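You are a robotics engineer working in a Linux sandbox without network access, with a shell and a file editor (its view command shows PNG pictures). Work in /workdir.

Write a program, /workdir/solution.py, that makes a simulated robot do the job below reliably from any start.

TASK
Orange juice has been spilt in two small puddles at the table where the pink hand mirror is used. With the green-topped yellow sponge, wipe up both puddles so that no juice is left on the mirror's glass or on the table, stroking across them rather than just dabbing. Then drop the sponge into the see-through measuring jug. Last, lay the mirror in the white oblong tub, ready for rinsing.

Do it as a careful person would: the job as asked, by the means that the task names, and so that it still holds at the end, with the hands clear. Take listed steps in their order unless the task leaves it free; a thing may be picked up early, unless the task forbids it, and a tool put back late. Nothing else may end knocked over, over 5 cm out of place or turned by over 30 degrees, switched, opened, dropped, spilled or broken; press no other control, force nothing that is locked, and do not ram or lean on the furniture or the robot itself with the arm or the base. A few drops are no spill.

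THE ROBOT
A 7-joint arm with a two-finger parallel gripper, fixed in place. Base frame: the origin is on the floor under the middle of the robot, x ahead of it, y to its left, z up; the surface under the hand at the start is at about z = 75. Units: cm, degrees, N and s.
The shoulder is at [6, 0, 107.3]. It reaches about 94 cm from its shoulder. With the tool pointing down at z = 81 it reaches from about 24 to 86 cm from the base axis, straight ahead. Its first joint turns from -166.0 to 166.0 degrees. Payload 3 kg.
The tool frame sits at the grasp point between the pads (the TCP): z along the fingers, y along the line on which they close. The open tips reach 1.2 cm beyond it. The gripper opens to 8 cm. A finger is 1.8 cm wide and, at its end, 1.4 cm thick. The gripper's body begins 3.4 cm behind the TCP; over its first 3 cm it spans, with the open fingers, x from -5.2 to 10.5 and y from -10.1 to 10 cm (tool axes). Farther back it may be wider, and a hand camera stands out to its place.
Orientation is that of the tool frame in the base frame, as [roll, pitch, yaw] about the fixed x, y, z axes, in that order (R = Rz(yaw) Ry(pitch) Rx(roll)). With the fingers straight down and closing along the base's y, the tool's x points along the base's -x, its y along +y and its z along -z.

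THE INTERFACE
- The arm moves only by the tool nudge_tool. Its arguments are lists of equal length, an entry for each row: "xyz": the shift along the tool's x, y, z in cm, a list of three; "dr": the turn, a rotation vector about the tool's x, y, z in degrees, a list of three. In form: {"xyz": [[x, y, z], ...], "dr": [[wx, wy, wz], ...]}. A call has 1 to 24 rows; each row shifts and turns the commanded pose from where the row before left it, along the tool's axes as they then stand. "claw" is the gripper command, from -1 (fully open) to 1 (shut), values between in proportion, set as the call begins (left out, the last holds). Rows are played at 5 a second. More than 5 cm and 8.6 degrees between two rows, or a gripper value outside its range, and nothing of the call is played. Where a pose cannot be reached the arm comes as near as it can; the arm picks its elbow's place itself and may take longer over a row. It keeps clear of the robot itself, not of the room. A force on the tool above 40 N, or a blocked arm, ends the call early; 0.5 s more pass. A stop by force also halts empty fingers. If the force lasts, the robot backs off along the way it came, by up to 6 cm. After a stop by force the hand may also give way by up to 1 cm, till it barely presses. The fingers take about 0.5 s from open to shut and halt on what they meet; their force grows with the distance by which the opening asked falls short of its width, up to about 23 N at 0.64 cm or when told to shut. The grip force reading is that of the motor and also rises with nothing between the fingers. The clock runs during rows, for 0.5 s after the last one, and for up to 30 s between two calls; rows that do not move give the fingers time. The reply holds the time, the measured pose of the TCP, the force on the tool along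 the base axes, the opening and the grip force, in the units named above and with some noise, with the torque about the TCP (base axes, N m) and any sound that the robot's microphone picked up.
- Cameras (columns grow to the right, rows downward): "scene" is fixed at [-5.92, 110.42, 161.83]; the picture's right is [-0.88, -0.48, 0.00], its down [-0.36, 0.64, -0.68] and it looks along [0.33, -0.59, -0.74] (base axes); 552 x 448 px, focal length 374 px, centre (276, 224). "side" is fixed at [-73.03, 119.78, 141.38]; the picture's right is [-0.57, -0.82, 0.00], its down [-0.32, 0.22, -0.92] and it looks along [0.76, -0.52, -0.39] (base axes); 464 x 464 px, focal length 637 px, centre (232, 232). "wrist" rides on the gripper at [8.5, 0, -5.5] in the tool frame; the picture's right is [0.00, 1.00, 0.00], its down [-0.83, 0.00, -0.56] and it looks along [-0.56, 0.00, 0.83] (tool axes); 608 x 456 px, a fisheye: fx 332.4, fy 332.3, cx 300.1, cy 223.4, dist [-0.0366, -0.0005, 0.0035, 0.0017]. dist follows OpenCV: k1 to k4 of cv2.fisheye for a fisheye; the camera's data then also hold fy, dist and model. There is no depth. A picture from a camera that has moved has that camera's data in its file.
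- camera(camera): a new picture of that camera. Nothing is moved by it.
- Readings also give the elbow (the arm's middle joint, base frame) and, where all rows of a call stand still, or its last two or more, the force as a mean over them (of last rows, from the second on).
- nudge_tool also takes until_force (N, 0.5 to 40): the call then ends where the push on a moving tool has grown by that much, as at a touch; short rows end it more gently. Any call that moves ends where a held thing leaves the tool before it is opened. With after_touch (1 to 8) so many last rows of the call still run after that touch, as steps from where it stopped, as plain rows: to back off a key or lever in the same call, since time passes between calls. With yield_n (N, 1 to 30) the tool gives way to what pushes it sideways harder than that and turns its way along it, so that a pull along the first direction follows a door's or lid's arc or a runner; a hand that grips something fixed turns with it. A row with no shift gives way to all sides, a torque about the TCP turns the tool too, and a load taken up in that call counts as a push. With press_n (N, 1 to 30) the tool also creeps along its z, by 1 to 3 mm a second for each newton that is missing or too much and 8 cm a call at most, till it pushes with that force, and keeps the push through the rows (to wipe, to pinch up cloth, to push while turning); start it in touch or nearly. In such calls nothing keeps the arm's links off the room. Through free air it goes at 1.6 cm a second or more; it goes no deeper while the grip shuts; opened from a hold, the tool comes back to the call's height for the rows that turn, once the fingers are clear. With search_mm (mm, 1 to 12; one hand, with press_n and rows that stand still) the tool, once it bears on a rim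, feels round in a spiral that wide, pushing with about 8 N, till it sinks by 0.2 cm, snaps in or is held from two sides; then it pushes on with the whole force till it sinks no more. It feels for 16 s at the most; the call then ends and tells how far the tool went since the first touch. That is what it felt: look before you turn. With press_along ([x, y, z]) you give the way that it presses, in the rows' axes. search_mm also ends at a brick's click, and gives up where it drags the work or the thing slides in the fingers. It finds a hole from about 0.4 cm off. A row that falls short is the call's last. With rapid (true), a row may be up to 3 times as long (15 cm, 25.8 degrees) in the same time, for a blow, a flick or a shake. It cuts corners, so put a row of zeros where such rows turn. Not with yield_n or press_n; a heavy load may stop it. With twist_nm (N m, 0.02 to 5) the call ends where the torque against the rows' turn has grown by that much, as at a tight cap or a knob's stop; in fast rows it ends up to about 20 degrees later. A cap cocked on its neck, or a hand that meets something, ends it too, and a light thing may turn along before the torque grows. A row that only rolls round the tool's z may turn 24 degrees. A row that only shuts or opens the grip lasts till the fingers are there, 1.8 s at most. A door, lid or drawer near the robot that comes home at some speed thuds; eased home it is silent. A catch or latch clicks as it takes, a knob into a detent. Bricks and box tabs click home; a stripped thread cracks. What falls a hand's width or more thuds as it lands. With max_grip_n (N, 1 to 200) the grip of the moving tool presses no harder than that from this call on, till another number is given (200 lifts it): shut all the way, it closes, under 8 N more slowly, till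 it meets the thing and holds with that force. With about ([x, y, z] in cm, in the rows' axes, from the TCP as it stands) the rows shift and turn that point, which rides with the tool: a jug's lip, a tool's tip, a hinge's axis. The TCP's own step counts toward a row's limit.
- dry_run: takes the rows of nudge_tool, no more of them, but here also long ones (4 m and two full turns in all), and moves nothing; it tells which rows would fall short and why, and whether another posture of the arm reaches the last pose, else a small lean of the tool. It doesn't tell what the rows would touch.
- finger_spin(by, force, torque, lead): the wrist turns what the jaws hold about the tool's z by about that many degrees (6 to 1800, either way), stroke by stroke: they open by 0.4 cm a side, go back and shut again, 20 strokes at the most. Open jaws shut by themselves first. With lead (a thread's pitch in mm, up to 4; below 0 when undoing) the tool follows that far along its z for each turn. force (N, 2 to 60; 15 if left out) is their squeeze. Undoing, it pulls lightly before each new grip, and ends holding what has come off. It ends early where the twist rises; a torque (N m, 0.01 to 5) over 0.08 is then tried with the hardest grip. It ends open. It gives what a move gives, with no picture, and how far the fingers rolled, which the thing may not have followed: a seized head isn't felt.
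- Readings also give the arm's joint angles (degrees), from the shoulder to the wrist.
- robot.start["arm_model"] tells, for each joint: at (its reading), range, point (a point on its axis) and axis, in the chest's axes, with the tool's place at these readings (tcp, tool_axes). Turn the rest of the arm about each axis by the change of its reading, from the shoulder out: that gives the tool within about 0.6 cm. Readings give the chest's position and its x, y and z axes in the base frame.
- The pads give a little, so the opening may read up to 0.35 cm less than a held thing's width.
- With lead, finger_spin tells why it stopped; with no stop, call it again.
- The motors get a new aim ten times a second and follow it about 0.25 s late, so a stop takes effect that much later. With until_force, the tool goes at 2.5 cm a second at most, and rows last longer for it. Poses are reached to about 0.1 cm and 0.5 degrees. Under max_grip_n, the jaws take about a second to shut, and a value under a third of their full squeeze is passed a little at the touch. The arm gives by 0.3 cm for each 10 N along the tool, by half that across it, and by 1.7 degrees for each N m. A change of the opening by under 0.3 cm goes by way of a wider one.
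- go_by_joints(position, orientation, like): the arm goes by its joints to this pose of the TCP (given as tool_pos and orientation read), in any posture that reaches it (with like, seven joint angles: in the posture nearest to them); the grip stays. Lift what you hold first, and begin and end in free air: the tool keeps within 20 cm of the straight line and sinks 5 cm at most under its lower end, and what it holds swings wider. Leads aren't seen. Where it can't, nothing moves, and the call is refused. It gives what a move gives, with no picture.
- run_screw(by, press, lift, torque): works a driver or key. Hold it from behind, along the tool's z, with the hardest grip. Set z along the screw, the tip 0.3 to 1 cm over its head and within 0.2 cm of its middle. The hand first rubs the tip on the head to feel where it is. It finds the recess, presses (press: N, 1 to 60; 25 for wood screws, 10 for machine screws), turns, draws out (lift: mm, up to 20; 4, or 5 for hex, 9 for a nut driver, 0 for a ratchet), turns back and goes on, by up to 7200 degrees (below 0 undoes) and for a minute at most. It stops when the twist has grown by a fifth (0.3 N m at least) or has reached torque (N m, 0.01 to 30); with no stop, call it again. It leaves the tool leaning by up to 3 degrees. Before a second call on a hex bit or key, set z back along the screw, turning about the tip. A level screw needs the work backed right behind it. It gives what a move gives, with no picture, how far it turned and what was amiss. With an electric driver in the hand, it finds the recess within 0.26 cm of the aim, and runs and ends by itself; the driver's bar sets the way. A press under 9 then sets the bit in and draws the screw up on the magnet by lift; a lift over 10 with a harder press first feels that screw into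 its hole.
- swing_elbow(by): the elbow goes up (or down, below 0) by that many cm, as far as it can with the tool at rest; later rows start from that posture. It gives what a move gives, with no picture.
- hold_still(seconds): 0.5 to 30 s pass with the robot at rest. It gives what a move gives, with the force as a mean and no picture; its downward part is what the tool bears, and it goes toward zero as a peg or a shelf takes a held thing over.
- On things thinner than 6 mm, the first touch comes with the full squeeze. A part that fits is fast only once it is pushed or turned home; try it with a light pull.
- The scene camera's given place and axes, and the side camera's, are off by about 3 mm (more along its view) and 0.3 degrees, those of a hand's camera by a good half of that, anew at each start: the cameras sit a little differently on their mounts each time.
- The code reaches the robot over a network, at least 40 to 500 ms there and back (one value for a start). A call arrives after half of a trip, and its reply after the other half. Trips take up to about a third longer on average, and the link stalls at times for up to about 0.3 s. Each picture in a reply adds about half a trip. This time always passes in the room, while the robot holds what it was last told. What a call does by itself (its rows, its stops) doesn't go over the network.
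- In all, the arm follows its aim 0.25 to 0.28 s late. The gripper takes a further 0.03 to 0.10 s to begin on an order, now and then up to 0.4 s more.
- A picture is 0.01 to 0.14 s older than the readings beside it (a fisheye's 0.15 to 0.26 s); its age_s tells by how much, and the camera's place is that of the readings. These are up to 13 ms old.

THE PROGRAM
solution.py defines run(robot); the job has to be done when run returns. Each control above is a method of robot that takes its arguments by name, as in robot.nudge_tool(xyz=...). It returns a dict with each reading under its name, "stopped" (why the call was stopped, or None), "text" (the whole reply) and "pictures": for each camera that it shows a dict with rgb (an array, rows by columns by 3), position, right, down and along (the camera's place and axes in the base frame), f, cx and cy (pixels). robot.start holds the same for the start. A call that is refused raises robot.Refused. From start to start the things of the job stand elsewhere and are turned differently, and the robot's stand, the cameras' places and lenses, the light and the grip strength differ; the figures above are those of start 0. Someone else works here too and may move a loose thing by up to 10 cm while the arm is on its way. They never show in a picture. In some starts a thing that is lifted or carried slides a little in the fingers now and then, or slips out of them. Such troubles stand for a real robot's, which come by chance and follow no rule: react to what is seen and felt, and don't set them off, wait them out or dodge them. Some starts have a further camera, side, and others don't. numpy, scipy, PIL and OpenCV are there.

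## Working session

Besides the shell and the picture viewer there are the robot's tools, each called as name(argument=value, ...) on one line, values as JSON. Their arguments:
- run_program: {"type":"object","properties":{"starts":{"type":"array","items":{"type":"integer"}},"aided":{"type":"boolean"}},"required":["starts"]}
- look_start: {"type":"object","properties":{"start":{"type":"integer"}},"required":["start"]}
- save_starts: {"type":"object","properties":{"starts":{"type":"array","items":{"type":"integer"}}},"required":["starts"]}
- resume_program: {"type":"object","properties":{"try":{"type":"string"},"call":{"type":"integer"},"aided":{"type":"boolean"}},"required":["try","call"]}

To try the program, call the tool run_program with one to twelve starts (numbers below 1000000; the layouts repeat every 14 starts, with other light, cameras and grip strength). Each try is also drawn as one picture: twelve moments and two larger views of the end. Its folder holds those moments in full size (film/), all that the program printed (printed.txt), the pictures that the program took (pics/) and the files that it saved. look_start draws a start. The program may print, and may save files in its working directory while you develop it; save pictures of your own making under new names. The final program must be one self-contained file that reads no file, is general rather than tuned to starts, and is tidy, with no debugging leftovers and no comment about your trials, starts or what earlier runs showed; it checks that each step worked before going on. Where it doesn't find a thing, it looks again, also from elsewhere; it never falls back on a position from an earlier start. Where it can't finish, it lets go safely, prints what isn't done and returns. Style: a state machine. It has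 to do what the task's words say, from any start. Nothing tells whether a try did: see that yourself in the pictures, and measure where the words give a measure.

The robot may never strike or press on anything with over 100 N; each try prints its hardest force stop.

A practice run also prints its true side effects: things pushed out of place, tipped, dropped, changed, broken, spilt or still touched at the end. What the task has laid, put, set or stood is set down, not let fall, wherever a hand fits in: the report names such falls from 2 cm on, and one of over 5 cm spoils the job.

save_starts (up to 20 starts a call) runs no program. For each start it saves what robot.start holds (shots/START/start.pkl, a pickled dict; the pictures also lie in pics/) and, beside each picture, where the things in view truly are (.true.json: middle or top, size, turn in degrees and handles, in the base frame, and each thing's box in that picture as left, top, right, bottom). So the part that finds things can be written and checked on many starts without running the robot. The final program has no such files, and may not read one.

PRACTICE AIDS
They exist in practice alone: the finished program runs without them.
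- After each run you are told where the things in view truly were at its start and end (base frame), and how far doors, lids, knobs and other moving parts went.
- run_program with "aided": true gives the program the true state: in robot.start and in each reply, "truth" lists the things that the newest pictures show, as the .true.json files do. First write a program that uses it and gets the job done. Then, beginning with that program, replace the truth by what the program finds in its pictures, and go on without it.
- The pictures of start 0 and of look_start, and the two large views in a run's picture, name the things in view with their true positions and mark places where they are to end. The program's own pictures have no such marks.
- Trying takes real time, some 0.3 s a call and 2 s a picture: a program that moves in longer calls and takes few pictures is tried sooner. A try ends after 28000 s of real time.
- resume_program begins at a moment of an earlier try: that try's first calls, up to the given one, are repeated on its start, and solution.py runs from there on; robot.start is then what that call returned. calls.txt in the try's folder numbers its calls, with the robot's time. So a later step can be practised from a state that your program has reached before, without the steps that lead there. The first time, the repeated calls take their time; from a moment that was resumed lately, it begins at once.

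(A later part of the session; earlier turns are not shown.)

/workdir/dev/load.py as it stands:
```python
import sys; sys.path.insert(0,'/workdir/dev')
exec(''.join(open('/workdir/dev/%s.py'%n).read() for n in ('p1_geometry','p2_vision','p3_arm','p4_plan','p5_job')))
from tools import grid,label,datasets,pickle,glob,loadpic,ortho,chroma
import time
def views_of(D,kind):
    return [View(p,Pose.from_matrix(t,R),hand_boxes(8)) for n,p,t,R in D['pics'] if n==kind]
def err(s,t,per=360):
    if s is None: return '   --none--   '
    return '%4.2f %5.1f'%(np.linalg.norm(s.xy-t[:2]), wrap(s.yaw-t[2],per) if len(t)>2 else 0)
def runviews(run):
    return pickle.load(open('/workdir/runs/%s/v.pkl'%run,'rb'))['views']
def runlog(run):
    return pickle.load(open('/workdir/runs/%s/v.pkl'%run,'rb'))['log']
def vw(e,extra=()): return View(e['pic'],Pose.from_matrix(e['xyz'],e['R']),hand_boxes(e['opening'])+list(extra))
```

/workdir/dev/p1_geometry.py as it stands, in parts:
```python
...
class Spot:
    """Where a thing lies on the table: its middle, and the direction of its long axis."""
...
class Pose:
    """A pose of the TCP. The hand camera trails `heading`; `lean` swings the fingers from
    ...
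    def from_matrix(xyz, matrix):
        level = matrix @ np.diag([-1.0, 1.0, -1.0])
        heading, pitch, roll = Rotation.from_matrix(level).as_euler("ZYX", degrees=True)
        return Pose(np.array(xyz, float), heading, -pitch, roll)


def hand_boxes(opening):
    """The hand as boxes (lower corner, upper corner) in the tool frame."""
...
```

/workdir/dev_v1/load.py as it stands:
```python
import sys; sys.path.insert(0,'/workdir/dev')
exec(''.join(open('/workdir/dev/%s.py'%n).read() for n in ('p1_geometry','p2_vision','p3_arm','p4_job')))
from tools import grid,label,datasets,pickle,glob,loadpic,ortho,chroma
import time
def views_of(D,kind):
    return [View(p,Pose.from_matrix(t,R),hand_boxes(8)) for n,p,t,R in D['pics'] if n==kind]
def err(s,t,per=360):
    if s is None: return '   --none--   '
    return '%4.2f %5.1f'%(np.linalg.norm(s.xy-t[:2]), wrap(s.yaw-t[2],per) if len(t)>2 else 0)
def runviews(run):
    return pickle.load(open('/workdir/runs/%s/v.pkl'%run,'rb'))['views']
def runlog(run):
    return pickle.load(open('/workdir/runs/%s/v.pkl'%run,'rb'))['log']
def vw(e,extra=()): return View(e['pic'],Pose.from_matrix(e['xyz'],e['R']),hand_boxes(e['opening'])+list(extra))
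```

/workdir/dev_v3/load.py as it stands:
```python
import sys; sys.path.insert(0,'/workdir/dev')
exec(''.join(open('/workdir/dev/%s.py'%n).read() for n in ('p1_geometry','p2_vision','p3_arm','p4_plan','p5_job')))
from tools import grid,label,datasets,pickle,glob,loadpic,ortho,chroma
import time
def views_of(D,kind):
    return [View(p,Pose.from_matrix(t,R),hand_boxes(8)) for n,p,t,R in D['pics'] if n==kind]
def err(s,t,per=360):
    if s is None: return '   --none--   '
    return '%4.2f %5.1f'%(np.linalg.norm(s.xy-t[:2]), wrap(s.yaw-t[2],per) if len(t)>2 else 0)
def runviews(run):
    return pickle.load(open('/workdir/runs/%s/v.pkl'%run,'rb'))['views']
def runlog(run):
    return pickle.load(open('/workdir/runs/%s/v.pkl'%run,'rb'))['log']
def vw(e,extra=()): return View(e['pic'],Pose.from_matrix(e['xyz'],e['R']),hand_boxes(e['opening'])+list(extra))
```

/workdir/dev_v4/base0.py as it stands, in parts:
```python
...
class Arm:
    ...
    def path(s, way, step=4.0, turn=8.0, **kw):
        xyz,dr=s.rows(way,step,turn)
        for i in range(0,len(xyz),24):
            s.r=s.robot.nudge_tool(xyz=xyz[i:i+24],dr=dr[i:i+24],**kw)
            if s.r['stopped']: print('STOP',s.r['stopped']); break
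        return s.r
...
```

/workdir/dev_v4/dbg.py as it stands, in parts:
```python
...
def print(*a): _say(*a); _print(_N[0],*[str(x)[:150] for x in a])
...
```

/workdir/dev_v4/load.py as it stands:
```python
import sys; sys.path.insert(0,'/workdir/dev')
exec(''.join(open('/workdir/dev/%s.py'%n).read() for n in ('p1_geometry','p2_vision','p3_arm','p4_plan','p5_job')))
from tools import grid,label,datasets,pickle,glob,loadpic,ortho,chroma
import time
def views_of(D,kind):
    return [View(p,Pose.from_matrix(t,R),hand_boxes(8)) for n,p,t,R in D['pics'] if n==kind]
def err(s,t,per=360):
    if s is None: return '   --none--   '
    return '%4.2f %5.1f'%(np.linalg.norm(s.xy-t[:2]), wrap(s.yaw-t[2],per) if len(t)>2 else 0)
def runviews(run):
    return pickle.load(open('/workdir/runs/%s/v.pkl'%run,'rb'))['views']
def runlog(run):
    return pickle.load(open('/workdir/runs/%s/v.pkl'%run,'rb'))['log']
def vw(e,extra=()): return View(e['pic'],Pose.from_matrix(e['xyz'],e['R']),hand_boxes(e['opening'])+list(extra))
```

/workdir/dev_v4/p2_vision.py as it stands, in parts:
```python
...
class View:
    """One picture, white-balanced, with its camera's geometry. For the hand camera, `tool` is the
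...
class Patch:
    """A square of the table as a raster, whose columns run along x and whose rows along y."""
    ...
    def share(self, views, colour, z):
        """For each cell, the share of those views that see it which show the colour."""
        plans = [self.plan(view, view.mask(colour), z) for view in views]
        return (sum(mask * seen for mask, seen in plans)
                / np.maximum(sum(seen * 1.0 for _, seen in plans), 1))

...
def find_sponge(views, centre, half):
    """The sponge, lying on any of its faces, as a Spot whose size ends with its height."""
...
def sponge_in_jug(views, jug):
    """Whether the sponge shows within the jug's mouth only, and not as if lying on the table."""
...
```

View /workdir/tmp/a.png

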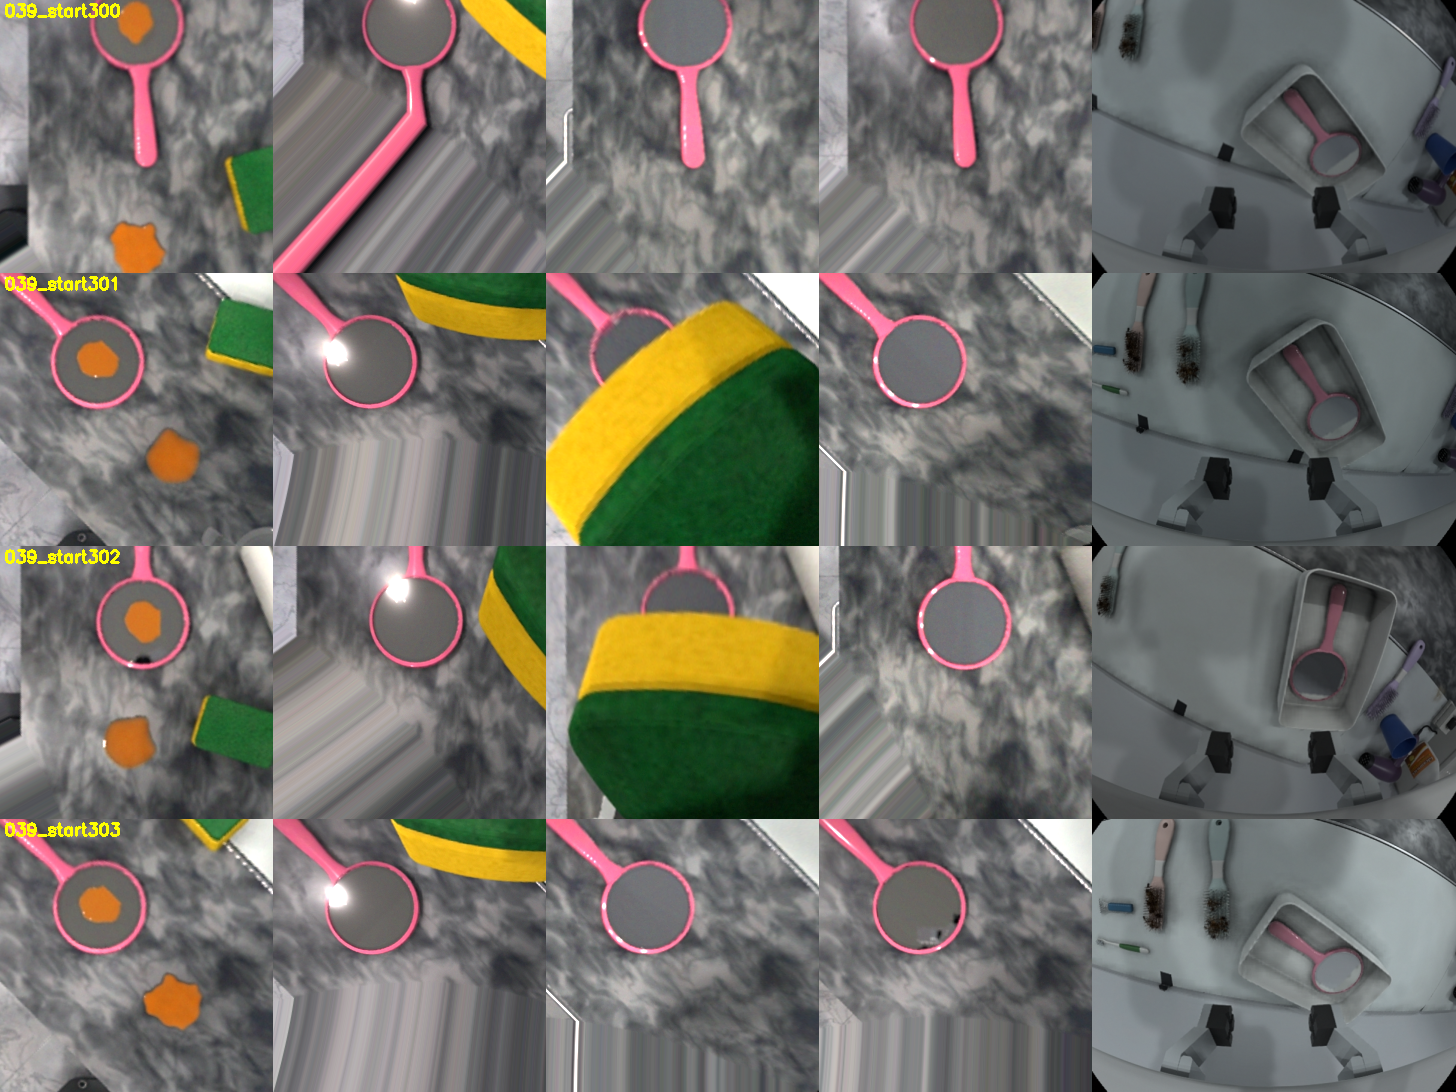

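View /workdir/tmp/b.png

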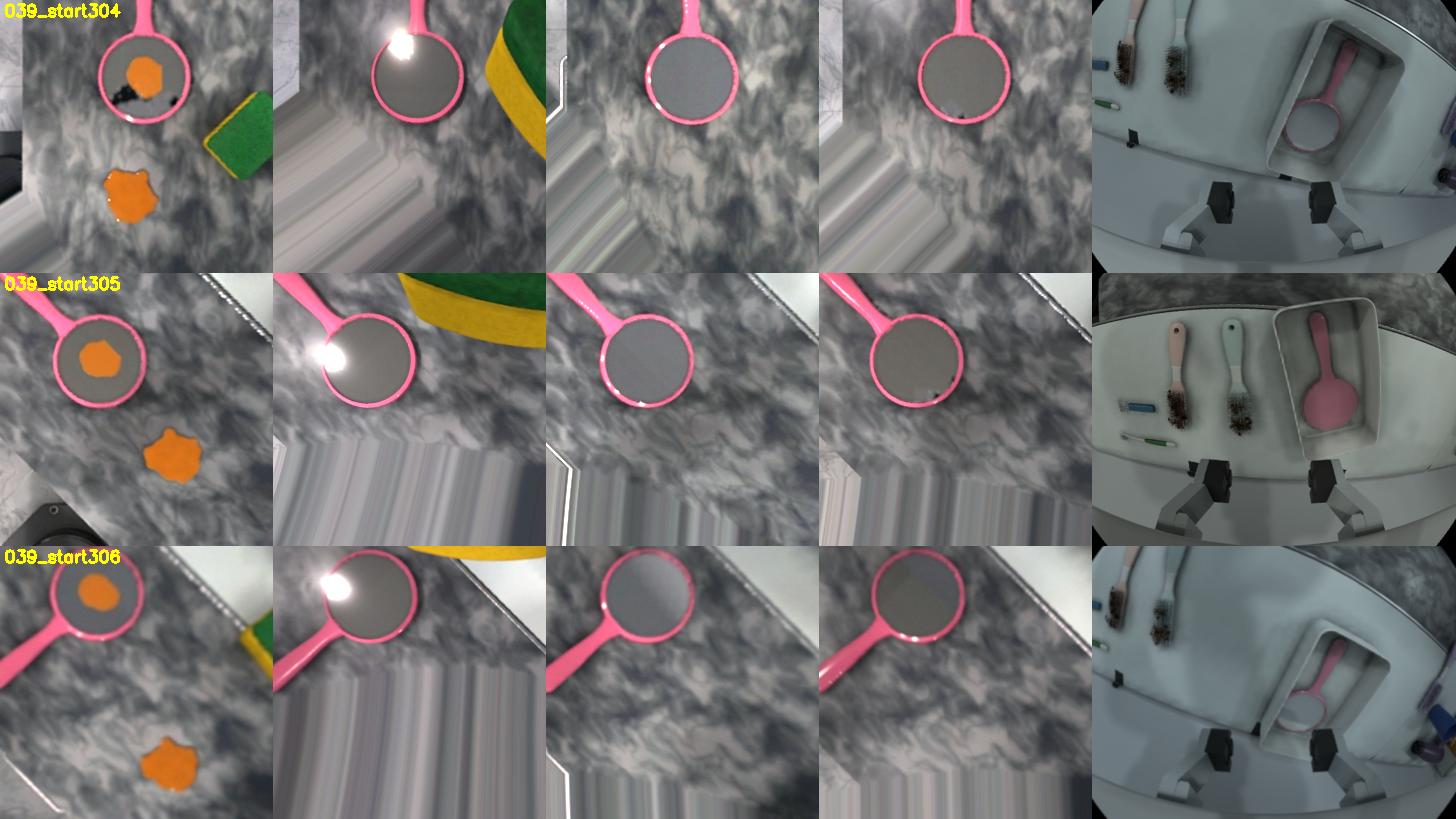

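run_program(starts=[307,308,309,310,311,312,313], aided=false)

```text
start 307: the program ran to its end; ended at 327 s after 197 calls; force stops 0; side effects: none; picture: runs/040_start307/film.png
truly, at the start (base frame, cm): sponge middle [30.9, 53.4, 76.6]; measuring jug middle [38.4, 23.6, 82.2], turned -79.0 degrees; hand mirror middle [9.3, 59.3, 75.6], turned 146.0 degrees; soaking tub top [46.1, 66.2, 75.3], turned -62.0 degrees
truly, at the end (base frame, cm): sponge middle [37.6, 25.8, 80.2]; measuring jug middle [38.4, 23.6, 82.2], turned -79.0 degrees; hand mirror middle [45.7, 66.3, 76.0], turned 118.0 degrees; soaking tub top [46.1, 66.2, 75.3], turned -62.0 degrees; soaking tub middle [46.1, 66.2, 78.7], turned -62.0 degrees; flat hair tangle middle [64.5, 51.0, 78.2]; round hair tangle middle [66.7, 54.3, 78.2]; mint hairbrush middle [61.8, 48.0, 76.4], turned 51.0 degrees; long hair tangle middle [73.6, 43.0, 78.2]; small hair tangle middle [77.2, 45.3, 78.2]; pink hairbrush middle [70.5, 39.7, 76.4], turned 40.0 degrees
truly, parts that move: centre table drawer slides from 0 (shut) to 344 (open) mm: 0 at the start, 0 to 0 on the way, 0 at the end
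The job is done.

start 308: the program ran to its end; ended at 318 s after 202 calls; force stops 0; side effects: none; picture: runs/040_start308/film.png
truly, at the start (base frame, cm): sponge middle [26.4, 56.1, 76.6]; measuring jug middle [47.3, 61.1, 82.2], turned -111.0 degrees; hand mirror middle [5.0, 61.5, 75.6], turned -45.0 degrees; soaking tub top [25.3, 85.4, 75.3], turned 129.0 degrees
truly, at the end (base frame, cm): sponge middle [47.9, 62.1, 80.1]; measuring jug middle [47.3, 61.1, 82.2], turned -111.0 degrees; hand mirror middle [25.4, 85.2, 76.0], turned 126.0 degrees; soaking tub top [25.3, 85.4, 75.3], turned 129.0 degrees; soaking tub middle [25.3, 85.4, 78.7], turned 129.0 degrees; flat hair tangle middle [60.9, 54.5, 78.2]; lilac hairbrush middle [6.8, 93.0, 76.4], turned 48.0 degrees; round hair tangle middle [63.2, 57.8, 78.2]; mint hairbrush middle [58.3, 51.5, 76.4], turned 51.0 degrees
truly, parts that move: centre table drawer slides from 0 (shut) to 344 (open) mm: 0 at the start, 0 to 0 on the way, 0 at the end
The job is done.

start 309: the program ran to its end; ended at 321 s after 195 calls; force stops 0; side effects: none; picture: runs/040_start309/film.png
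truly, at the start (base frame, cm): sponge middle [54.6, 0.6, 76.6]; measuring jug middle [51.5, -17.1, 82.2], turned 160.0 degrees; hand mirror middle [47.0, 30.0, 75.6], turned -90.0 degrees; soaking tub top [72.2, 29.6, 75.3], turned 60.0 degrees
truly, at the end (base frame, cm): sponge middle [52.2, -17.7, 80.1]; measuring jug middle [51.5, -17.1, 82.2], turned 160.0 degrees; hand mirror middle [71.9, 30.1, 76.0], turned 59.0 degrees; soaking tub top [72.2, 29.6, 75.3], turned 59.0 degrees; soaking tub middle [72.2, 29.6, 78.7], turned 59.0 degrees; lilac hairbrush middle [70.6, 51.0, 76.4], turned 3.0 degrees; flat hair tangle middle [81.7, -14.5, 78.2]; round hair tangle middle [85.6, -13.8, 78.2]; mint hairbrush middle [77.6, -14.8, 76.4], turned 6.0 degrees
truly, parts that move: top right table drawer slides from 0 (shut) to 344 (open) mm: 0 at the start, 0 to 0 on the way, 0 at the end; centre table drawer slides from 0 (shut) to 344 (open) mm: 0 at the start, 0 to 0 on the way, 0 at the end; middle right table drawer slides from 0 (shut) to 344 (open) mm: 0 at the start, 0 to 0 on the way, 0 at the end
The job is done.

start 310: the program ran to its end; ended at 353 s after 226 calls; force stops 0; side effects: none; picture: runs/040_start310/film.png
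truly, at the start (base frame, cm): sponge middle [57.4, 13.8, 76.6]; measuring jug middle [41.8, -18.2, 82.2], turned 6.0 degrees; hand mirror middle [42.0, 35.0, 75.6], turned -90.0 degrees; soaking tub top [77.4, 20.1, 75.3], turned 42.0 degrees
truly, at the end (base frame, cm): sponge middle [40.3, -18.7, 80.1]; measuring jug middle [41.8, -18.2, 82.2], turned 6.0 degrees; hand mirror middle [77.4, 19.8, 76.0], turned 42.0 degrees; soaking tub top [77.4, 20.1, 75.3], turned 42.0 degrees; soaking tub middle [77.4, 20.1, 78.7], turned 42.0 degrees; round hair tangle middle [80.6, -8.8, 78.2]; flat hair tangle middle [76.7, -9.5, 78.2]; mint hairbrush middle [72.6, -9.8, 76.4], turned 6.0 degrees; long hair tangle middle [77.4, -21.7, 78.2]; small hair tangle middle [81.6, -22.6, 78.2]; pink hairbrush middle [72.9, -21.8, 76.4], turned -5.0 degrees
truly, parts that move: top right table drawer slides from 0 (shut) to 344 (open) mm: 0 at the start, 0 to 0 on the way, 0 at the end; centre table drawer slides from 0 (shut) to 344 (open) mm: 0 at the start, 0 to 0 on the way, 0 at the end
The job is done.

start 311: the program ran to its end; ended at 331 s after 199 calls; force stops 0; side effects: none; picture: runs/040_start311/film.png
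truly, at the start (base frame, cm): sponge middle [30.8, 67.7, 76.6]; measuring jug middle [46.6, 16.4, 82.2], turned -59.0 degrees; hand mirror middle [8.5, 58.0, 75.6], turned -45.0 degrees; soaking tub top [54.9, 64.5, 75.3], turned -136.0 degrees
truly, at the end (base frame, cm): sponge middle [46.2, 17.3, 80.1]; measuring jug middle [46.6, 16.4, 82.2], turned -59.0 degrees; hand mirror middle [55.0, 64.1, 76.0], turned 44.0 degrees; soaking tub top [54.9, 64.5, 75.3], turned -136.0 degrees; flat hair tangle middle [64.5, 51.0, 78.2]; round hair tangle middle [66.7, 54.3, 78.2]; mint hairbrush middle [61.8, 48.0, 76.4], turned 51.0 degrees; soaking tub middle [54.9, 64.5, 78.7], turned -136.0 degrees; long hair tangle middle [73.6, 42.9, 78.2]; small hair tangle middle [77.2, 45.3, 78.2]; pink hairbrush middle [70.5, 39.7, 76.4], turned 40.0 degrees; brush-cleaning rake middle [84.9, 35.3, 75.7], turned -45.0 degrees; old toothbrush middle [91.9, 42.4, 75.8], turned -45.0 degrees
truly, parts that move: centre table drawer slides from 0 (shut) to 344 (open) mm: 0 at the start, 0 to 0 on the way, 0 at the end; top right table drawer slides from 0 (shut) to 344 (open) mm: 0 at the start, 0 to 0 on the way, 0 at the end; middle right table drawer slides from 0 (shut) to 344 (open) mm: 0 at the start, 0 to 0 on the way, 0 at the end
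The job is done.

start 312: the program ran to its end; ended at 319 s after 191 calls; force stops 0; side effects: none; picture: runs/040_start312/film.png
truly, at the start (base frame, cm): sponge middle [33.5, 39.2, 76.6]; measuring jug middle [54.7, 26.4, 82.2], turned 143.0 degrees; hand mirror middle [8.5, 58.0, 75.6], turned -45.0 degrees; soaking tub top [46.1, 69.2, 75.3], turned -47.0 degrees
truly, at the end (base frame, cm): sponge middle [55.8, 25.5, 80.1]; measuring jug middle [54.7, 26.4, 82.2], turned 143.0 degrees; hand mirror middle [46.2, 69.1, 76.0], turned 134.0 degrees; soaking tub top [46.1, 69.2, 75.3], turned -47.0 degrees; soaking tub middle [46.1, 69.2, 78.7], turned -47.0 degrees; flat hair tangle middle [64.5, 51.0, 78.2]; round hair tangle middle [66.7, 54.3, 78.2]; mint hairbrush middle [61.8, 48.0, 76.4], turned 51.0 degrees; long hair tangle middle [73.6, 43.0, 78.2]; small hair tangle middle [77.2, 45.3, 78.2]; pink hairbrush middle [70.5, 39.7, 76.4], turned 40.0 degrees
truly, parts that move: centre table drawer slides from 0 (shut) to 344 (open) mm: 0 at the start, 0 to 0 on the way, 0 at the end; top right table drawer slides from 0 (shut) to 344 (open) mm: 0 at the start, 0 to 0 on the way, 0 at the end; middle right table drawer slides from 0 (shut) to 344 (open) mm: 0 at the start, 0 to 0 on the way, 0 at the end
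The job is done.

start 313: the program ran to its end; ended at 375 s after 214 calls; force stops 0; side effects: none; picture: runs/040_start313/film.png
truly, at the start (base frame, cm): sponge middle [55.4, 32.6, 76.6]; measuring jug middle [48.8, 3.0, 82.2], turned -34.0 degrees; hand mirror middle [42.0, 40.0, 75.6], turned -90.0 degrees; soaking tub top [84.1, 20.8, 75.3], turned 152.0 degrees
truly, at the end (base frame, cm): sponge middle [47.7, 3.3, 80.1]; measuring jug middle [48.8, 3.0, 82.2], turned -34.0 degrees; hand mirror middle [84.0, 20.6, 76.0], turned -27.0 degrees; soaking tub top [84.1, 20.8, 75.3], turned 152.0 degrees; round hair tangle middle [80.6, -3.8, 78.2]; soaking tub middle [84.1, 20.8, 78.7], turned 152.0 degrees; flat hair tangle middle [76.7, -4.5, 78.2]; mint hairbrush middle [72.6, -4.8, 76.4], turned 6.0 degrees; long hair tangle middle [77.4, -16.7, 78.2]; small hair tangle middle [81.6, -17.6, 78.2]; pink hairbrush middle [72.9, -16.8, 76.4], turned -5.0 degrees
truly, parts that move: centre table drawer slides from 0 (shut) to 344 (open) mm: 0 at the start, 0 to 0 on the way, 0 at the end; top right table drawer slides from 0 (shut) to 344 (open) mm: 0 at the start, 0 to 0 on the way, 0 at the end
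The job is done.
```

```bash
cd /workdir; cp solution.py tmp/solution_039.py; python3 dev/audit.py 'runs/040_*'
```

```text
7
```

View /workdir/tmp/a.png

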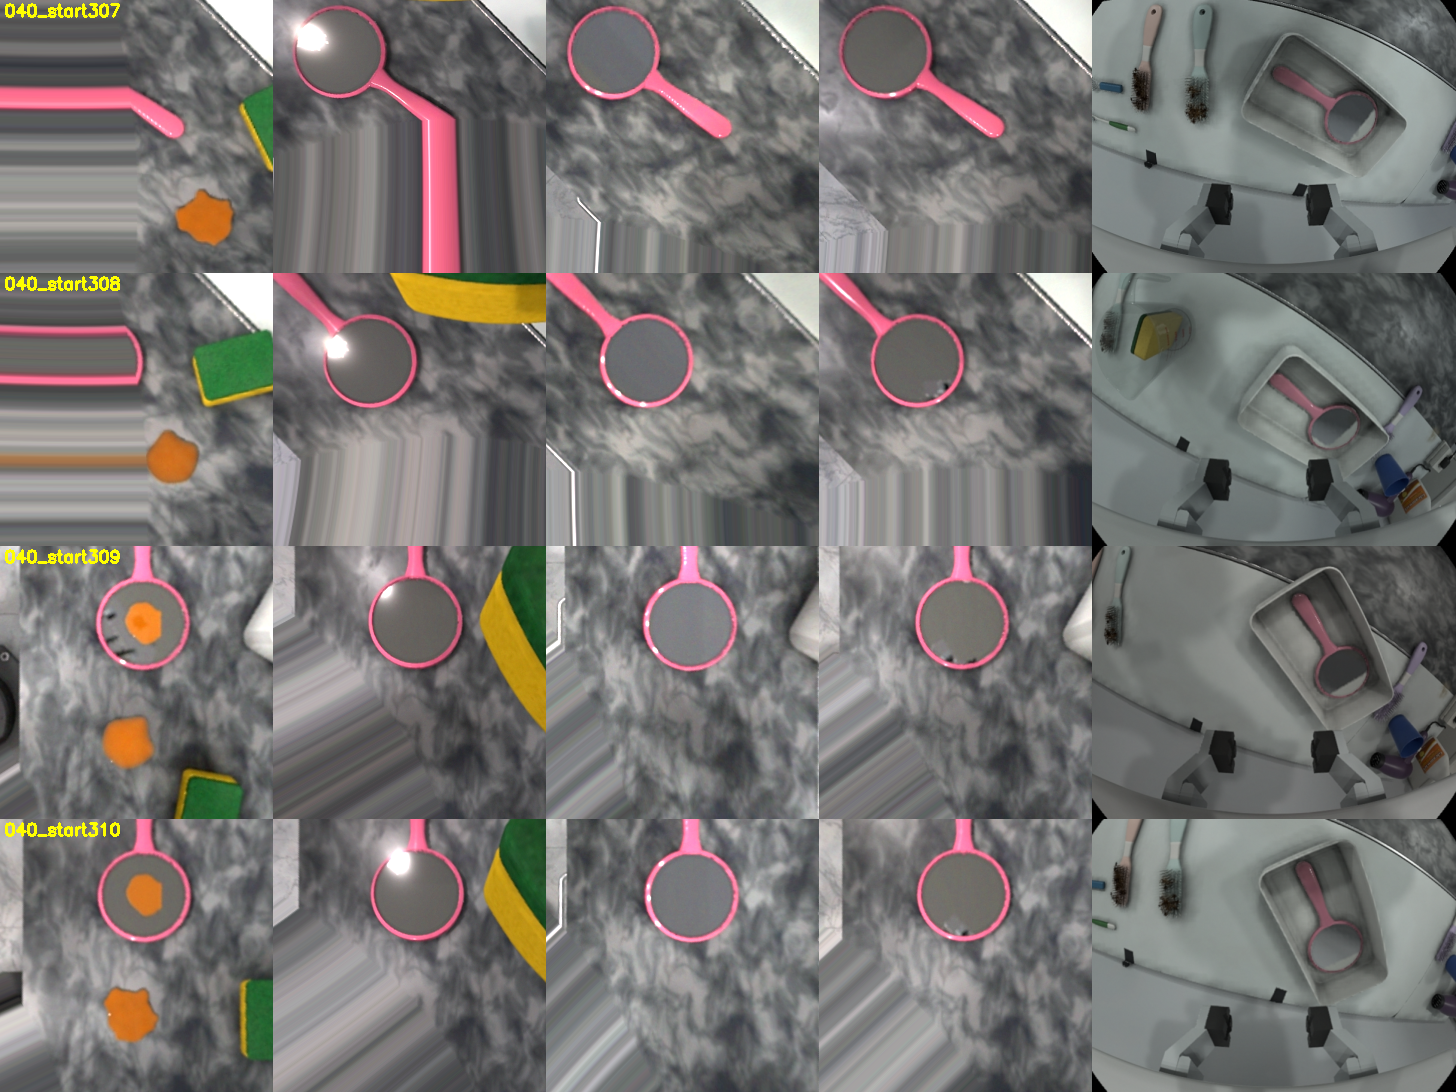

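View /workdir/tmp/b.png

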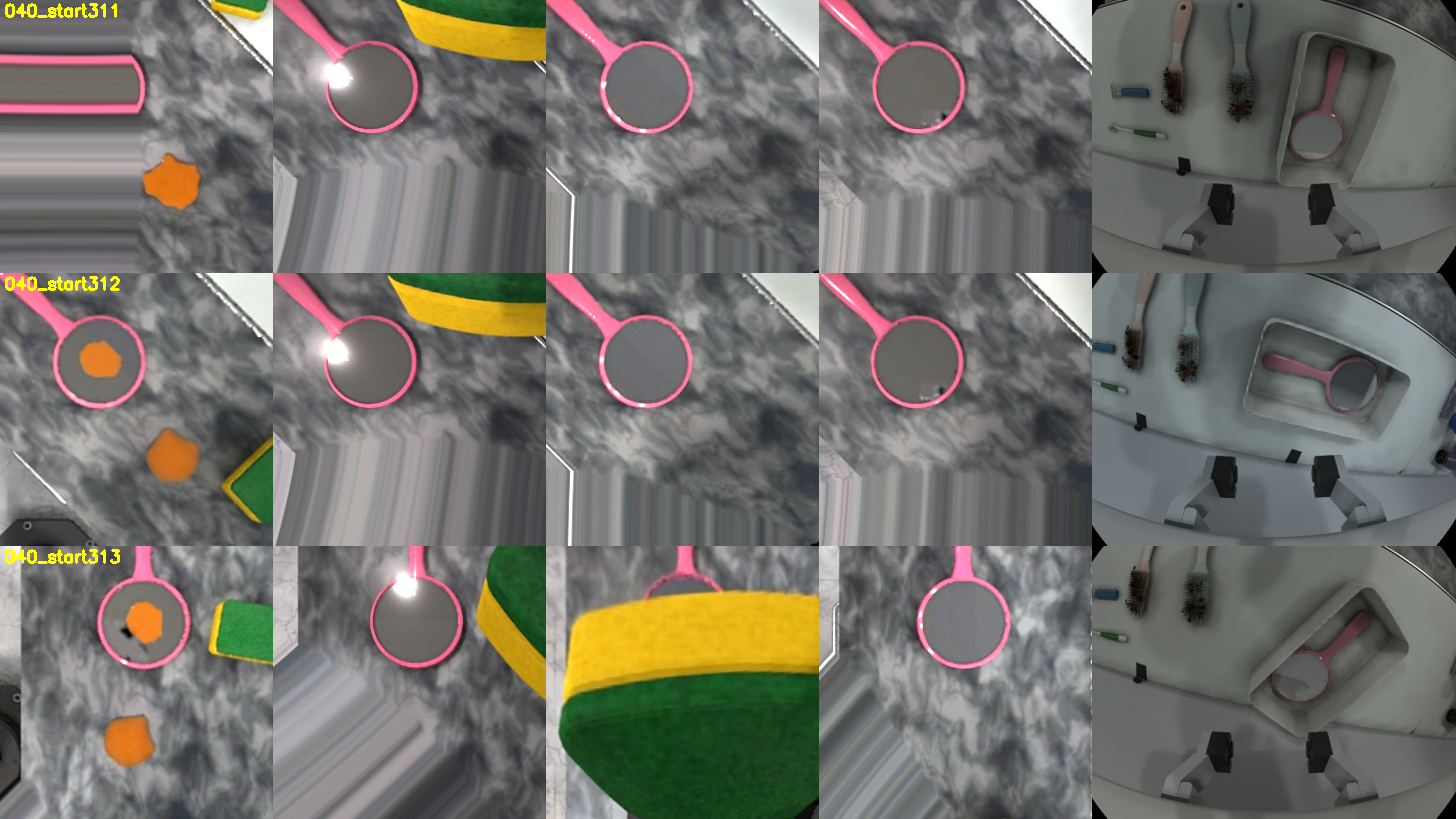

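run_program(starts=[4001,4002,4003,4004,4005,4006,4007,4008,4009,4010,4011,4012], aided=false)

```text
start 4001: the program ran to its end; ended at 334 s after 198 calls; force stops 0; side effects: none; picture: runs/041_start4001/film.png
truly, at the start (base frame, cm): sponge middle [35.9, 68.0, 76.6]; measuring jug middle [41.9, 15.4, 82.2], turned -163.0 degrees; hand mirror middle [12.0, 54.4, 75.6], turned -45.0 degrees; soaking tub top [52.2, 55.0, 75.3], turned 62.0 degrees
truly, at the end (base frame, cm): sponge middle [43.2, 15.2, 80.1]; measuring jug middle [41.9, 15.4, 82.2], turned -163.0 degrees; hand mirror middle [52.4, 55.0, 76.0], turned 62.0 degrees; soaking tub top [52.2, 55.0, 75.3], turned 62.0 degrees; flat hair tangle middle [68.0, 47.5, 78.2]; soaking tub middle [52.2, 55.0, 78.7], turned 62.0 degrees; mint hairbrush middle [65.3, 44.4, 76.4], turned 51.0 degrees; round hair tangle middle [70.3, 50.7, 78.2]; long hair tangle middle [77.2, 39.4, 78.2]; pink hairbrush middle [74.1, 36.1, 76.4], turned 40.0 degrees; small hair tangle middle [80.7, 41.7, 78.2]; brush-cleaning rake middle [88.5, 31.7, 75.7], turned -45.0 degrees
truly, parts that move: centre table drawer slides from 0 (shut) to 344 (open) mm: 0 at the start, 0 to 0 on the way, 0 at the end
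The job is done.

start 4002: the program ran to its end; ended at 399 s after 270 calls; force stops 0; side effects: none; picture: runs/041_start4002/film.png
truly, at the start (base frame, cm): sponge middle [32.2, 60.2, 76.6]; measuring jug middle [32.6, 30.0, 82.2], turned 43.0 degrees; hand mirror middle [4.3, 63.0, 75.6], turned 40.0 degrees; soaking tub top [41.4, 82.0, 75.3], turned -136.0 degrees
truly, at the end (base frame, cm): sponge middle [31.9, 29.7, 80.1]; measuring jug middle [32.6, 30.0, 82.2], turned 43.0 degrees; hand mirror middle [41.0, 80.4, 76.0], turned 47.0 degrees; soaking tub top [39.7, 80.2, 75.3], turned -133.0 degrees; soaking tub middle [39.7, 80.2, 78.7], turned -133.0 degrees; flat hair tangle middle [60.9, 54.6, 78.2]; round hair tangle middle [63.2, 57.8, 78.2]; mint hairbrush middle [58.3, 51.5, 76.4], turned 51.0 degrees; long hair tangle middle [70.1, 46.5, 78.2]; pink hairbrush middle [67.0, 43.2, 76.4], turned 40.0 degrees; small hair tangle middle [73.7, 48.8, 78.2]
truly, parts that move: centre table drawer slides from 0 (shut) to 344 (open) mm: 0 at the start, 0 to 0 on the way, 0 at the end; top right table drawer slides from 0 (shut) to 344 (open) mm: 0 at the start, 0 to 0 on the way, 0 at the end; middle right table drawer slides from 0 (shut) to 344 (open) mm: 0 at the start, 0 to 0 on the way, 0 at the end; top left table drawer slides from 0 (shut) to 344 (open) mm: 0 at the start, 0 to 0 on the way, 0 at the end
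Setback in laying the mirror in the tub: the mirror isn't in the fingers.
The job is done.

start 4003: the program ran to its end; ended at 335 s after 198 calls; force stops 0; side effects: none; picture: runs/041_start4003/film.png
truly, at the start (base frame, cm): sponge middle [30.9, 53.4, 76.6]; measuring jug middle [38.4, 23.6, 82.2], turned -79.0 degrees; hand mirror middle [9.3, 59.3, 75.6], turned 146.0 degrees; soaking tub top [46.1, 66.2, 75.3], turned -62.0 degrees
truly, at the end (base frame, cm): sponge middle [37.6, 24.6, 80.1]; measuring jug middle [38.4, 23.6, 82.2], turned -79.0 degrees; hand mirror middle [45.9, 65.8, 76.0], turned 117.0 degrees; soaking tub top [46.1, 66.2, 75.3], turned -62.0 degrees; soaking tub middle [46.1, 66.2, 78.7], turned -62.0 degrees; flat hair tangle middle [64.5, 51.0, 78.2]; round hair tangle middle [66.7, 54.3, 78.2]; mint hairbrush middle [61.8, 48.0, 76.4], turned 51.0 degrees; long hair tangle middle [73.6, 43.0, 78.2]; small hair tangle middle [77.2, 45.3, 78.2]; pink hairbrush middle [70.5, 39.7, 76.4], turned 40.0 degrees
truly, parts that move: centre table drawer slides from 0 (shut) to 344 (open) mm: 0 at the start, 0 to 0 on the way, 0 at the end; top right table drawer slides from 0 (shut) to 344 (open) mm: 0 at the start, 0 to 0 on the way, 0 at the end; top left table drawer slides from 0 (shut) to 344 (open) mm: 0 at the start, 0 to 0 on the way, 0 at the end; middle left table drawer slides from 0 (shut) to 344 (open) mm: 0 at the start, 0 to 0 on the way, 0 at the end
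The job is done.

start 4004: the program ran to its end; ended at 425 s after 239 calls; force stops 0; side effects: none; picture: runs/041_start4004/film.png
truly, at the start (base frame, cm): sponge middle [26.4, 56.1, 76.6]; measuring jug middle [47.3, 61.1, 82.2], turned -111.0 degrees; hand mirror middle [5.0, 61.5, 75.6], turned -45.0 degrees; soaking tub top [25.3, 85.4, 75.3], turned 129.0 degrees
truly, at the end (base frame, cm): sponge middle [48.2, 62.6, 80.1]; measuring jug middle [47.3, 61.1, 82.2], turned -111.0 degrees; hand mirror middle [25.2, 85.4, 76.0], turned 126.0 degrees; soaking tub top [25.3, 85.4, 75.3], turned 129.0 degrees; soaking tub middle [25.3, 85.4, 78.7], turned 129.0 degrees; flat hair tangle middle [60.9, 54.5, 78.2]; lilac hairbrush middle [6.8, 93.0, 76.4], turned 48.0 degrees; round hair tangle middle [63.2, 57.8, 78.2]; mint hairbrush middle [58.3, 51.5, 76.4], turned 51.0 degrees
truly, parts that move: centre table drawer slides from 0 (shut) to 344 (open) mm: 0 at the start, 0 to 0 on the way, 0 at the end; top right table drawer slides from 0 (shut) to 344 (open) mm: 0 at the start, 0 to 0 on the way, 0 at the end; middle right table drawer slides from 0 (shut) to 344 (open) mm: 0 at the start, 0 to 0 on the way, 0 at the end
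Setback in taking the mirror: the mirror isn't in the fingers.
The job is done.

start 4005: the program ran to its end; ended at 901 s after 788 calls; force stops 0; side effects: none; picture: runs/041_start4005/film.png
truly, at the start (base frame, cm): sponge middle [54.6, 0.6, 76.6]; measuring jug middle [51.5, -17.1, 82.2], turned 160.0 degrees; hand mirror middle [47.0, 30.0, 75.6], turned -90.0 degrees; soaking tub top [72.2, 29.6, 75.3], turned 60.0 degrees
truly, at the end (base frame, cm): sponge middle [53.2, -16.2, 80.3]; measuring jug middle [51.5, -17.1, 82.2], turned 161.0 degrees; hand mirror middle [47.0, 30.0, 75.6], turned -90.0 degrees; soaking tub top [72.2, 29.6, 75.3], turned 60.0 degrees; mint hairbrush middle [77.6, -14.8, 76.4], turned 6.0 degrees; flat hair tangle middle [81.7, -14.5, 78.2]; pink hairbrush middle [77.9, -26.8, 76.4], turned -5.0 degrees; long hair tangle middle [82.4, -26.7, 78.2]; round hair tangle middle [85.6, -13.8, 78.2]; small hair tangle middle [86.6, -27.6, 78.2]; top right table drawer middle [50.6, -24.4, 61.9], slid to 0.0 (shut 0.0, open 34.4); brush-cleaning rake middle [85.0, -40.1, 75.7], turned -90.0 degrees
truly, parts that move: top right table drawer slides from 0 (shut) to 344 (open) mm: 0 at the start, 0 to 0 on the way, 0 at the end; centre table drawer slides from 0 (shut) to 344 (open) mm: 0 at the start, 0 to 0 on the way, 0 at the end; middle right table drawer slides from 0 (shut) to 344 (open) mm: 0 at the start, 0 to 0 on the way, 0 at the end; top left table drawer slides from 0 (shut) to 344 (open) mm: 0 at the start, 0 to 0 on the way, 0 at the end
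Setback in taking the sponge: can't find the jug.
Setback in taking the sponge: can't find the jug.
Setback in taking the sponge: can't find the jug.
Setback in taking the sponge: can't find the jug.
Setback in taking the sponge: can't find the jug.
Not done: dropping the sponge into the jug, laying the mirror in the tub.

start 4006: the program ran to its end; ended at 333 s after 228 calls; force stops 0; side effects: none; picture: runs/041_start4006/film.png
truly, at the start (base frame, cm): sponge middle [57.4, 13.8, 76.6]; measuring jug middle [41.8, -18.2, 82.2], turned 6.0 degrees; hand mirror middle [42.0, 35.0, 75.6], turned -90.0 degrees; soaking tub top [77.4, 20.1, 75.3], turned 42.0 degrees
truly, at the end (base frame, cm): sponge middle [40.2, -18.8, 80.1]; measuring jug middle [41.8, -18.2, 82.2], turned 6.0 degrees; hand mirror middle [77.5, 20.1, 76.0], turned 42.0 degrees; soaking tub top [77.4, 20.1, 75.3], turned 42.0 degrees; soaking tub middle [77.4, 20.1, 78.7], turned 42.0 degrees; round hair tangle middle [80.6, -8.8, 78.2]; flat hair tangle middle [76.7, -9.5, 78.2]; mint hairbrush middle [72.6, -9.8, 76.4], turned 6.0 degrees; long hair tangle middle [77.4, -21.7, 78.2]; small hair tangle middle [81.6, -22.6, 78.2]; pink hairbrush middle [72.9, -21.8, 76.4], turned -5.0 degrees
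truly, parts that move: centre table drawer slides from 0 (shut) to 344 (open) mm: 0 at the start, 0 to 0 on the way, 0 at the end; top right table drawer slides from 0 (shut) to 344 (open) mm: 0 at the start, 0 to 0 on the way, 0 at the end; middle right table drawer slides from 0 (shut) to 344 (open) mm: 0 at the start, 0 to 0 on the way, 0 at the end
The job is done.

start 4007: the program ran to its end; ended at 307 s after 207 calls; force stops 0; side effects: none; picture: runs/041_start4007/film.png
truly, at the start (base frame, cm): sponge middle [30.8, 67.7, 76.6]; measuring jug middle [46.6, 16.4, 82.2], turned -59.0 degrees; hand mirror middle [8.5, 58.0, 75.6], turned -45.0 degrees; soaking tub top [54.9, 64.5, 75.3], turned -136.0 degrees
truly, at the end (base frame, cm): sponge middle [46.1, 16.8, 80.1]; measuring jug middle [46.6, 16.4, 82.2], turned -59.0 degrees; hand mirror middle [55.0, 64.5, 76.0], turned 44.0 degrees; soaking tub top [54.9, 64.5, 75.3], turned -136.0 degrees; flat hair tangle middle [64.5, 51.0, 78.2]; round hair tangle middle [66.7, 54.3, 78.2]; mint hairbrush middle [61.8, 48.0, 76.4], turned 51.0 degrees; soaking tub middle [54.9, 64.5, 78.7], turned -136.0 degrees; long hair tangle middle [73.6, 42.9, 78.2]; small hair tangle middle [77.2, 45.3, 78.2]; pink hairbrush middle [70.5, 39.7, 76.4], turned 40.0 degrees; brush-cleaning rake middle [84.9, 35.3, 75.7], turned -45.0 degrees; old toothbrush middle [91.9, 42.4, 75.8], turned -45.0 degrees
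truly, parts that move: centre table drawer slides from 0 (shut) to 344 (open) mm: 0 at the start, 0 to 0 on the way, 0 at the end; top right table drawer slides from 0 (shut) to 344 (open) mm: 0 at the start, 0 to 0 on the way, 0 at the end; middle right table drawer slides from 0 (shut) to 344 (open) mm: 0 at the start, 0 to 0 on the way, 0 at the end
The job is done.

start 4008: the program ran to its end; ended at 381 s after 222 calls; force stops 0; side effects: none; picture: runs/041_start4008/film.png
truly, at the start (base frame, cm): sponge middle [33.5, 39.2, 76.6]; measuring jug middle [54.7, 26.4, 82.2], turned 143.0 degrees; hand mirror middle [8.5, 58.0, 75.6], turned -45.0 degrees; soaking tub top [46.1, 69.2, 75.3], turned -47.0 degrees
truly, at the end (base frame, cm): sponge middle [56.2, 24.6, 80.1]; measuring jug middle [54.7, 26.4, 82.2], turned 143.0 degrees; hand mirror middle [46.0, 69.5, 76.0], turned 134.0 degrees; soaking tub top [46.1, 69.2, 75.3], turned -47.0 degrees; soaking tub middle [46.1, 69.2, 78.7], turned -47.0 degrees; flat hair tangle middle [64.5, 51.0, 78.2]; round hair tangle middle [66.7, 54.3, 78.2]; mint hairbrush middle [61.8, 48.0, 76.4], turned 51.0 degrees; long hair tangle middle [73.6, 43.0, 78.2]; small hair tangle middle [77.2, 45.3, 78.2]; pink hairbrush middle [70.5, 39.7, 76.4], turned 40.0 degrees
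truly, parts that move: centre table drawer slides from 0 (shut) to 344 (open) mm: 0 at the start, 0 to 0 on the way, 0 at the end; top right table drawer slides from 0 (shut) to 344 (open) mm: 0 at the start, 0 to 0 on the way, 0 at the end; middle right table drawer slides from 0 (shut) to 344 (open) mm: 0 at the start, 0 to 0 on the way, 0 at the end; top left table drawer slides from 0 (shut) to 344 (open) mm: 0 at the start, 0 to 0 on the way, 0 at the end
The job is done.

start 4009: the program ran to its end; ended at 298 s after 191 calls; force stops 0; side effects: none; picture: runs/041_start4009/film.png
truly, at the start (base frame, cm): sponge middle [55.4, 32.6, 76.6]; measuring jug middle [48.8, 3.0, 82.2], turned -34.0 degrees; hand mirror middle [42.0, 40.0, 75.6], turned -90.0 degrees; soaking tub top [84.1, 20.8, 75.3], turned 152.0 degrees
truly, at the end (base frame, cm): sponge middle [47.9, 3.6, 80.1]; measuring jug middle [48.8, 3.0, 82.2], turned -34.0 degrees; hand mirror middle [84.1, 20.8, 76.0], turned -28.0 degrees; soaking tub top [84.1, 20.8, 75.3], turned 152.0 degrees; soaking tub middle [84.1, 20.8, 78.7], turned 152.0 degrees; round hair tangle middle [80.6, -3.8, 78.2]; flat hair tangle middle [76.7, -4.5, 78.2]; mint hairbrush middle [72.6, -4.8, 76.4], turned 6.0 degrees; long hair tangle middle [77.4, -16.7, 78.2]; small hair tangle middle [81.6, -17.6, 78.2]; pink hairbrush middle [72.9, -16.8, 76.4], turned -5.0 degrees
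truly, parts that move: centre table drawer slides from 0 (shut) to 344 (open) mm: 0 at the start, 0 to 0 on the way, 0 at the end; top right table drawer slides from 0 (shut) to 344 (open) mm: 0 at the start, 0 to 0 on the way, 0 at the end
The job is done.

start 4010: the program ran to its end; ended at 358 s after 189 calls; force stops 0; side effects: none; picture: runs/041_start4010/film.png
truly, at the start (base frame, cm): sponge middle [55.5, 21.7, 76.6]; measuring jug middle [34.9, -11.0, 82.2], turned -16.0 degrees; hand mirror middle [40.7, 36.2, 75.6], turned 94.0 degrees; soaking tub top [86.3, 32.5, 75.3], turned 66.0 degrees
truly, at the end (base frame, cm): sponge middle [32.3, -10.7, 80.1]; measuring jug middle [34.9, -11.0, 82.2], turned -16.0 degrees; hand mirror middle [86.1, 32.9, 76.0], turned 66.0 degrees; soaking tub top [86.3, 32.5, 75.3], turned 66.0 degrees; soaking tub middle [86.3, 32.5, 78.7], turned 66.0 degrees; round hair tangle middle [80.6, -8.8, 78.2]; flat hair tangle middle [76.7, -9.5, 78.2]; mint hairbrush middle [72.6, -9.8, 76.4], turned 6.0 degrees
truly, parts that move: centre table drawer slides from 0 (shut) to 344 (open) mm: 0 at the start, 0 to 0 on the way, 0 at the end; top right table drawer slides from 0 (shut) to 344 (open) mm: 0 at the start, 0 to 0 on the way, 0 at the end; top left table drawer slides from 0 (shut) to 344 (open) mm: 0 at the start, 0 to 0 on the way, 0 at the end; middle right table drawer slides from 0 (shut) to 344 (open) mm: 0 at the start, 0 to 0 on the way, 0 at the end
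The job is done.

start 4011: the program ran to its end; ended at 454 s after 330 calls; force stops 0; side effects: none; picture: runs/041_start4011/film.png
truly, at the start (base frame, cm): sponge middle [31.4, 56.3, 76.6]; measuring jug middle [32.8, 28.9, 82.2], turned 151.0 degrees; hand mirror middle [8.5, 58.0, 75.6], turned -45.0 degrees; soaking tub top [49.0, 72.2, 75.3], turned -85.0 degrees
truly, at the end (base frame, cm): sponge middle [33.3, 28.5, 80.2]; measuring jug middle [32.8, 28.9, 82.2], turned 151.0 degrees; hand mirror middle [49.1, 71.5, 76.0], turned 95.0 degrees; soaking tub top [49.0, 72.2, 75.3], turned -85.0 degrees; flat hair tangle middle [64.5, 51.0, 78.2]; round hair tangle middle [66.7, 54.3, 78.2]; soaking tub middle [49.0, 72.2, 78.7], turned -85.0 degrees; mint hairbrush middle [61.8, 48.0, 76.4], turned 51.0 degrees; long hair tangle middle [73.6, 43.0, 78.2]; small hair tangle middle [77.2, 45.3, 78.2]; pink hairbrush middle [70.5, 39.7, 76.4], turned 40.0 degrees
truly, parts that move: top right table drawer slides from 0 (shut) to 344 (open) mm: 0 at the start, 0 to 0 on the way, 0 at the end; centre table drawer slides from 0 (shut) to 344 (open) mm: 0 at the start, 0 to 0 on the way, 0 at the end
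Setback in taking the sponge: can't find the jug.
The job is done.

start 4012: the program ran to its end; ended at 334 s after 203 calls; force stops 0; side effects: none; picture: runs/041_start4012/film.png
truly, at the start (base frame, cm): sponge middle [53.4, 15.6, 76.6]; measuring jug middle [43.0, -4.1, 82.2], turned -177.0 degrees; hand mirror middle [42.0, 35.0, 75.6], turned -90.0 degrees; soaking tub top [69.0, 37.0, 75.3], turned -158.0 degrees
truly, at the end (base frame, cm): sponge middle [44.2, -4.2, 80.1]; measuring jug middle [43.0, -4.1, 82.2], turned -177.0 degrees; hand mirror middle [69.0, 36.5, 76.0], turned 23.0 degrees; soaking tub top [69.0, 37.0, 75.3], turned -158.0 degrees; soaking tub middle [69.0, 37.0, 78.7], turned -158.0 degrees; lilac hairbrush middle [65.6, 56.0, 76.4], turned 3.0 degrees; flat hair tangle middle [76.7, -9.5, 78.2]; round hair tangle middle [80.6, -8.8, 78.2]; mint hairbrush middle [72.6, -9.8, 76.4], turned 6.0 degrees
truly, parts that move: top right table drawer slides from 0 (shut) to 344 (open) mm: 0 at the start, 0 to 0 on the way, 0 at the end; centre table drawer slides from 0 (shut) to 344 (open) mm: 0 at the start, 0 to 0 on the way, 0 at the end; top left table drawer slides from 0 (shut) to 344 (open) mm: 0 at the start, 0 to 0 on the way, 0 at the end; middle right table drawer slides from 0 (shut) to 344 (open) mm: 0 at the start, 0 to 0 on the way, 0 at the end
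The job is done.
```

```bash
cd /workdir; cat > dev/up.py <<'E'
import sys,json,glob,os
exec(open('/workdir/dev/load.py').read())
from PIL import Image
def load(f):
    p=json.load(open(f[:-4]+'.json')); p['rgb']=np.array(Image.open(f).convert('RGB')); return p
def pose_of(p):
    A=np.array([p['right'],p['down'],p['along']]); B=np.array([[0,1,0],[-0.83,0,-0.56],[-0.56,0,0.83]])
    R=Rotation.from_matrix(A.T@B).as_matrix()
    return Pose.from_matrix(np.array(p['position'])-R@HAND_CAMERA,R)
def wrist(run):
    return [(int(os.path.basename(f)[:3]),load(f)) for f in sorted(glob.glob('/workdir/runs/%s/pics/*_wrist.png'%run))]
def V(p,op=8): return View(p,pose_of(p),hand_boxes(op))
def checks(run,jug):
    """pairs of views from the jug check"""
    W=wrist(run); out=[]
    for (n,a),(m,b) in zip(W,W[1:]):
        pa,pb=np.array(a['position']),np.array(b['position'])
        if abs(pa[2]-105)<0.6 and abs(pb[2]-105)<0.6 and abs(np.linalg.norm(pa-pb)-6)<0.7 and np.linalg.norm((pa+pb)[:2]/2-jug)<12: out.append((n,a,b))
    return out
E
cat > tmp/u1.py <<'E'
exec(open('/workdir/dev/up.py').read())
T=[]
for run,jug in (('041_start4005',(51.5,-17.1)),('041_start4011',(32.8,28.9))):
    for n,a,b in checks(run,np.array(jug))[:2]:
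        views=[V(a),V(b)]; J=Spot(np.array(jug))
        patch = Patch(J.xy, 14, 0.3)
        sponge = patch.share(views, SPONGE_COLOUR, TABLE + 7) > 0.5
        inside = np.linalg.norm(patch.xy - J.xy, axis=2) < JUG_RADIUS + 0.5
        areas = [np.count_nonzero(sponge & part) * patch.cell ** 2 for part in (inside, ~inside)]
        print(run,n,np.round(areas,1),find_sponge(views,J.xy,14),sponge_in_jug(views,J))
        T.append(np.hstack([a['rgb'],b['rgb']]))
Image.fromarray(np.vstack([T[0],T[2]])).save('/workdir/tmp/a.png')
E
python3 tmp/u1.py
```

```text
041_start4005 165 [38.1  0.4] Spot(xy=array([ 54.84019891, -16.24799943]), yaw=np.float64(163.86751724328195), size=(9.5, 6.5, 3.3), tilt=None) False
041_start4005 301 [38.1  0.4] Spot(xy=array([ 54.86201366, -16.22756546]), yaw=np.float64(163.93785099948693), size=(9.5, 6.5, 3.3), tilt=None) False
041_start4011 171 [43.1  0. ] Spot(xy=array([32.94644293, 29.33513764]), yaw=np.float64(115.19970548382236), size=(9.5, 6.5, 3.3), tilt=None) False
041_start4011 308 [43.4  0. ] None True
```

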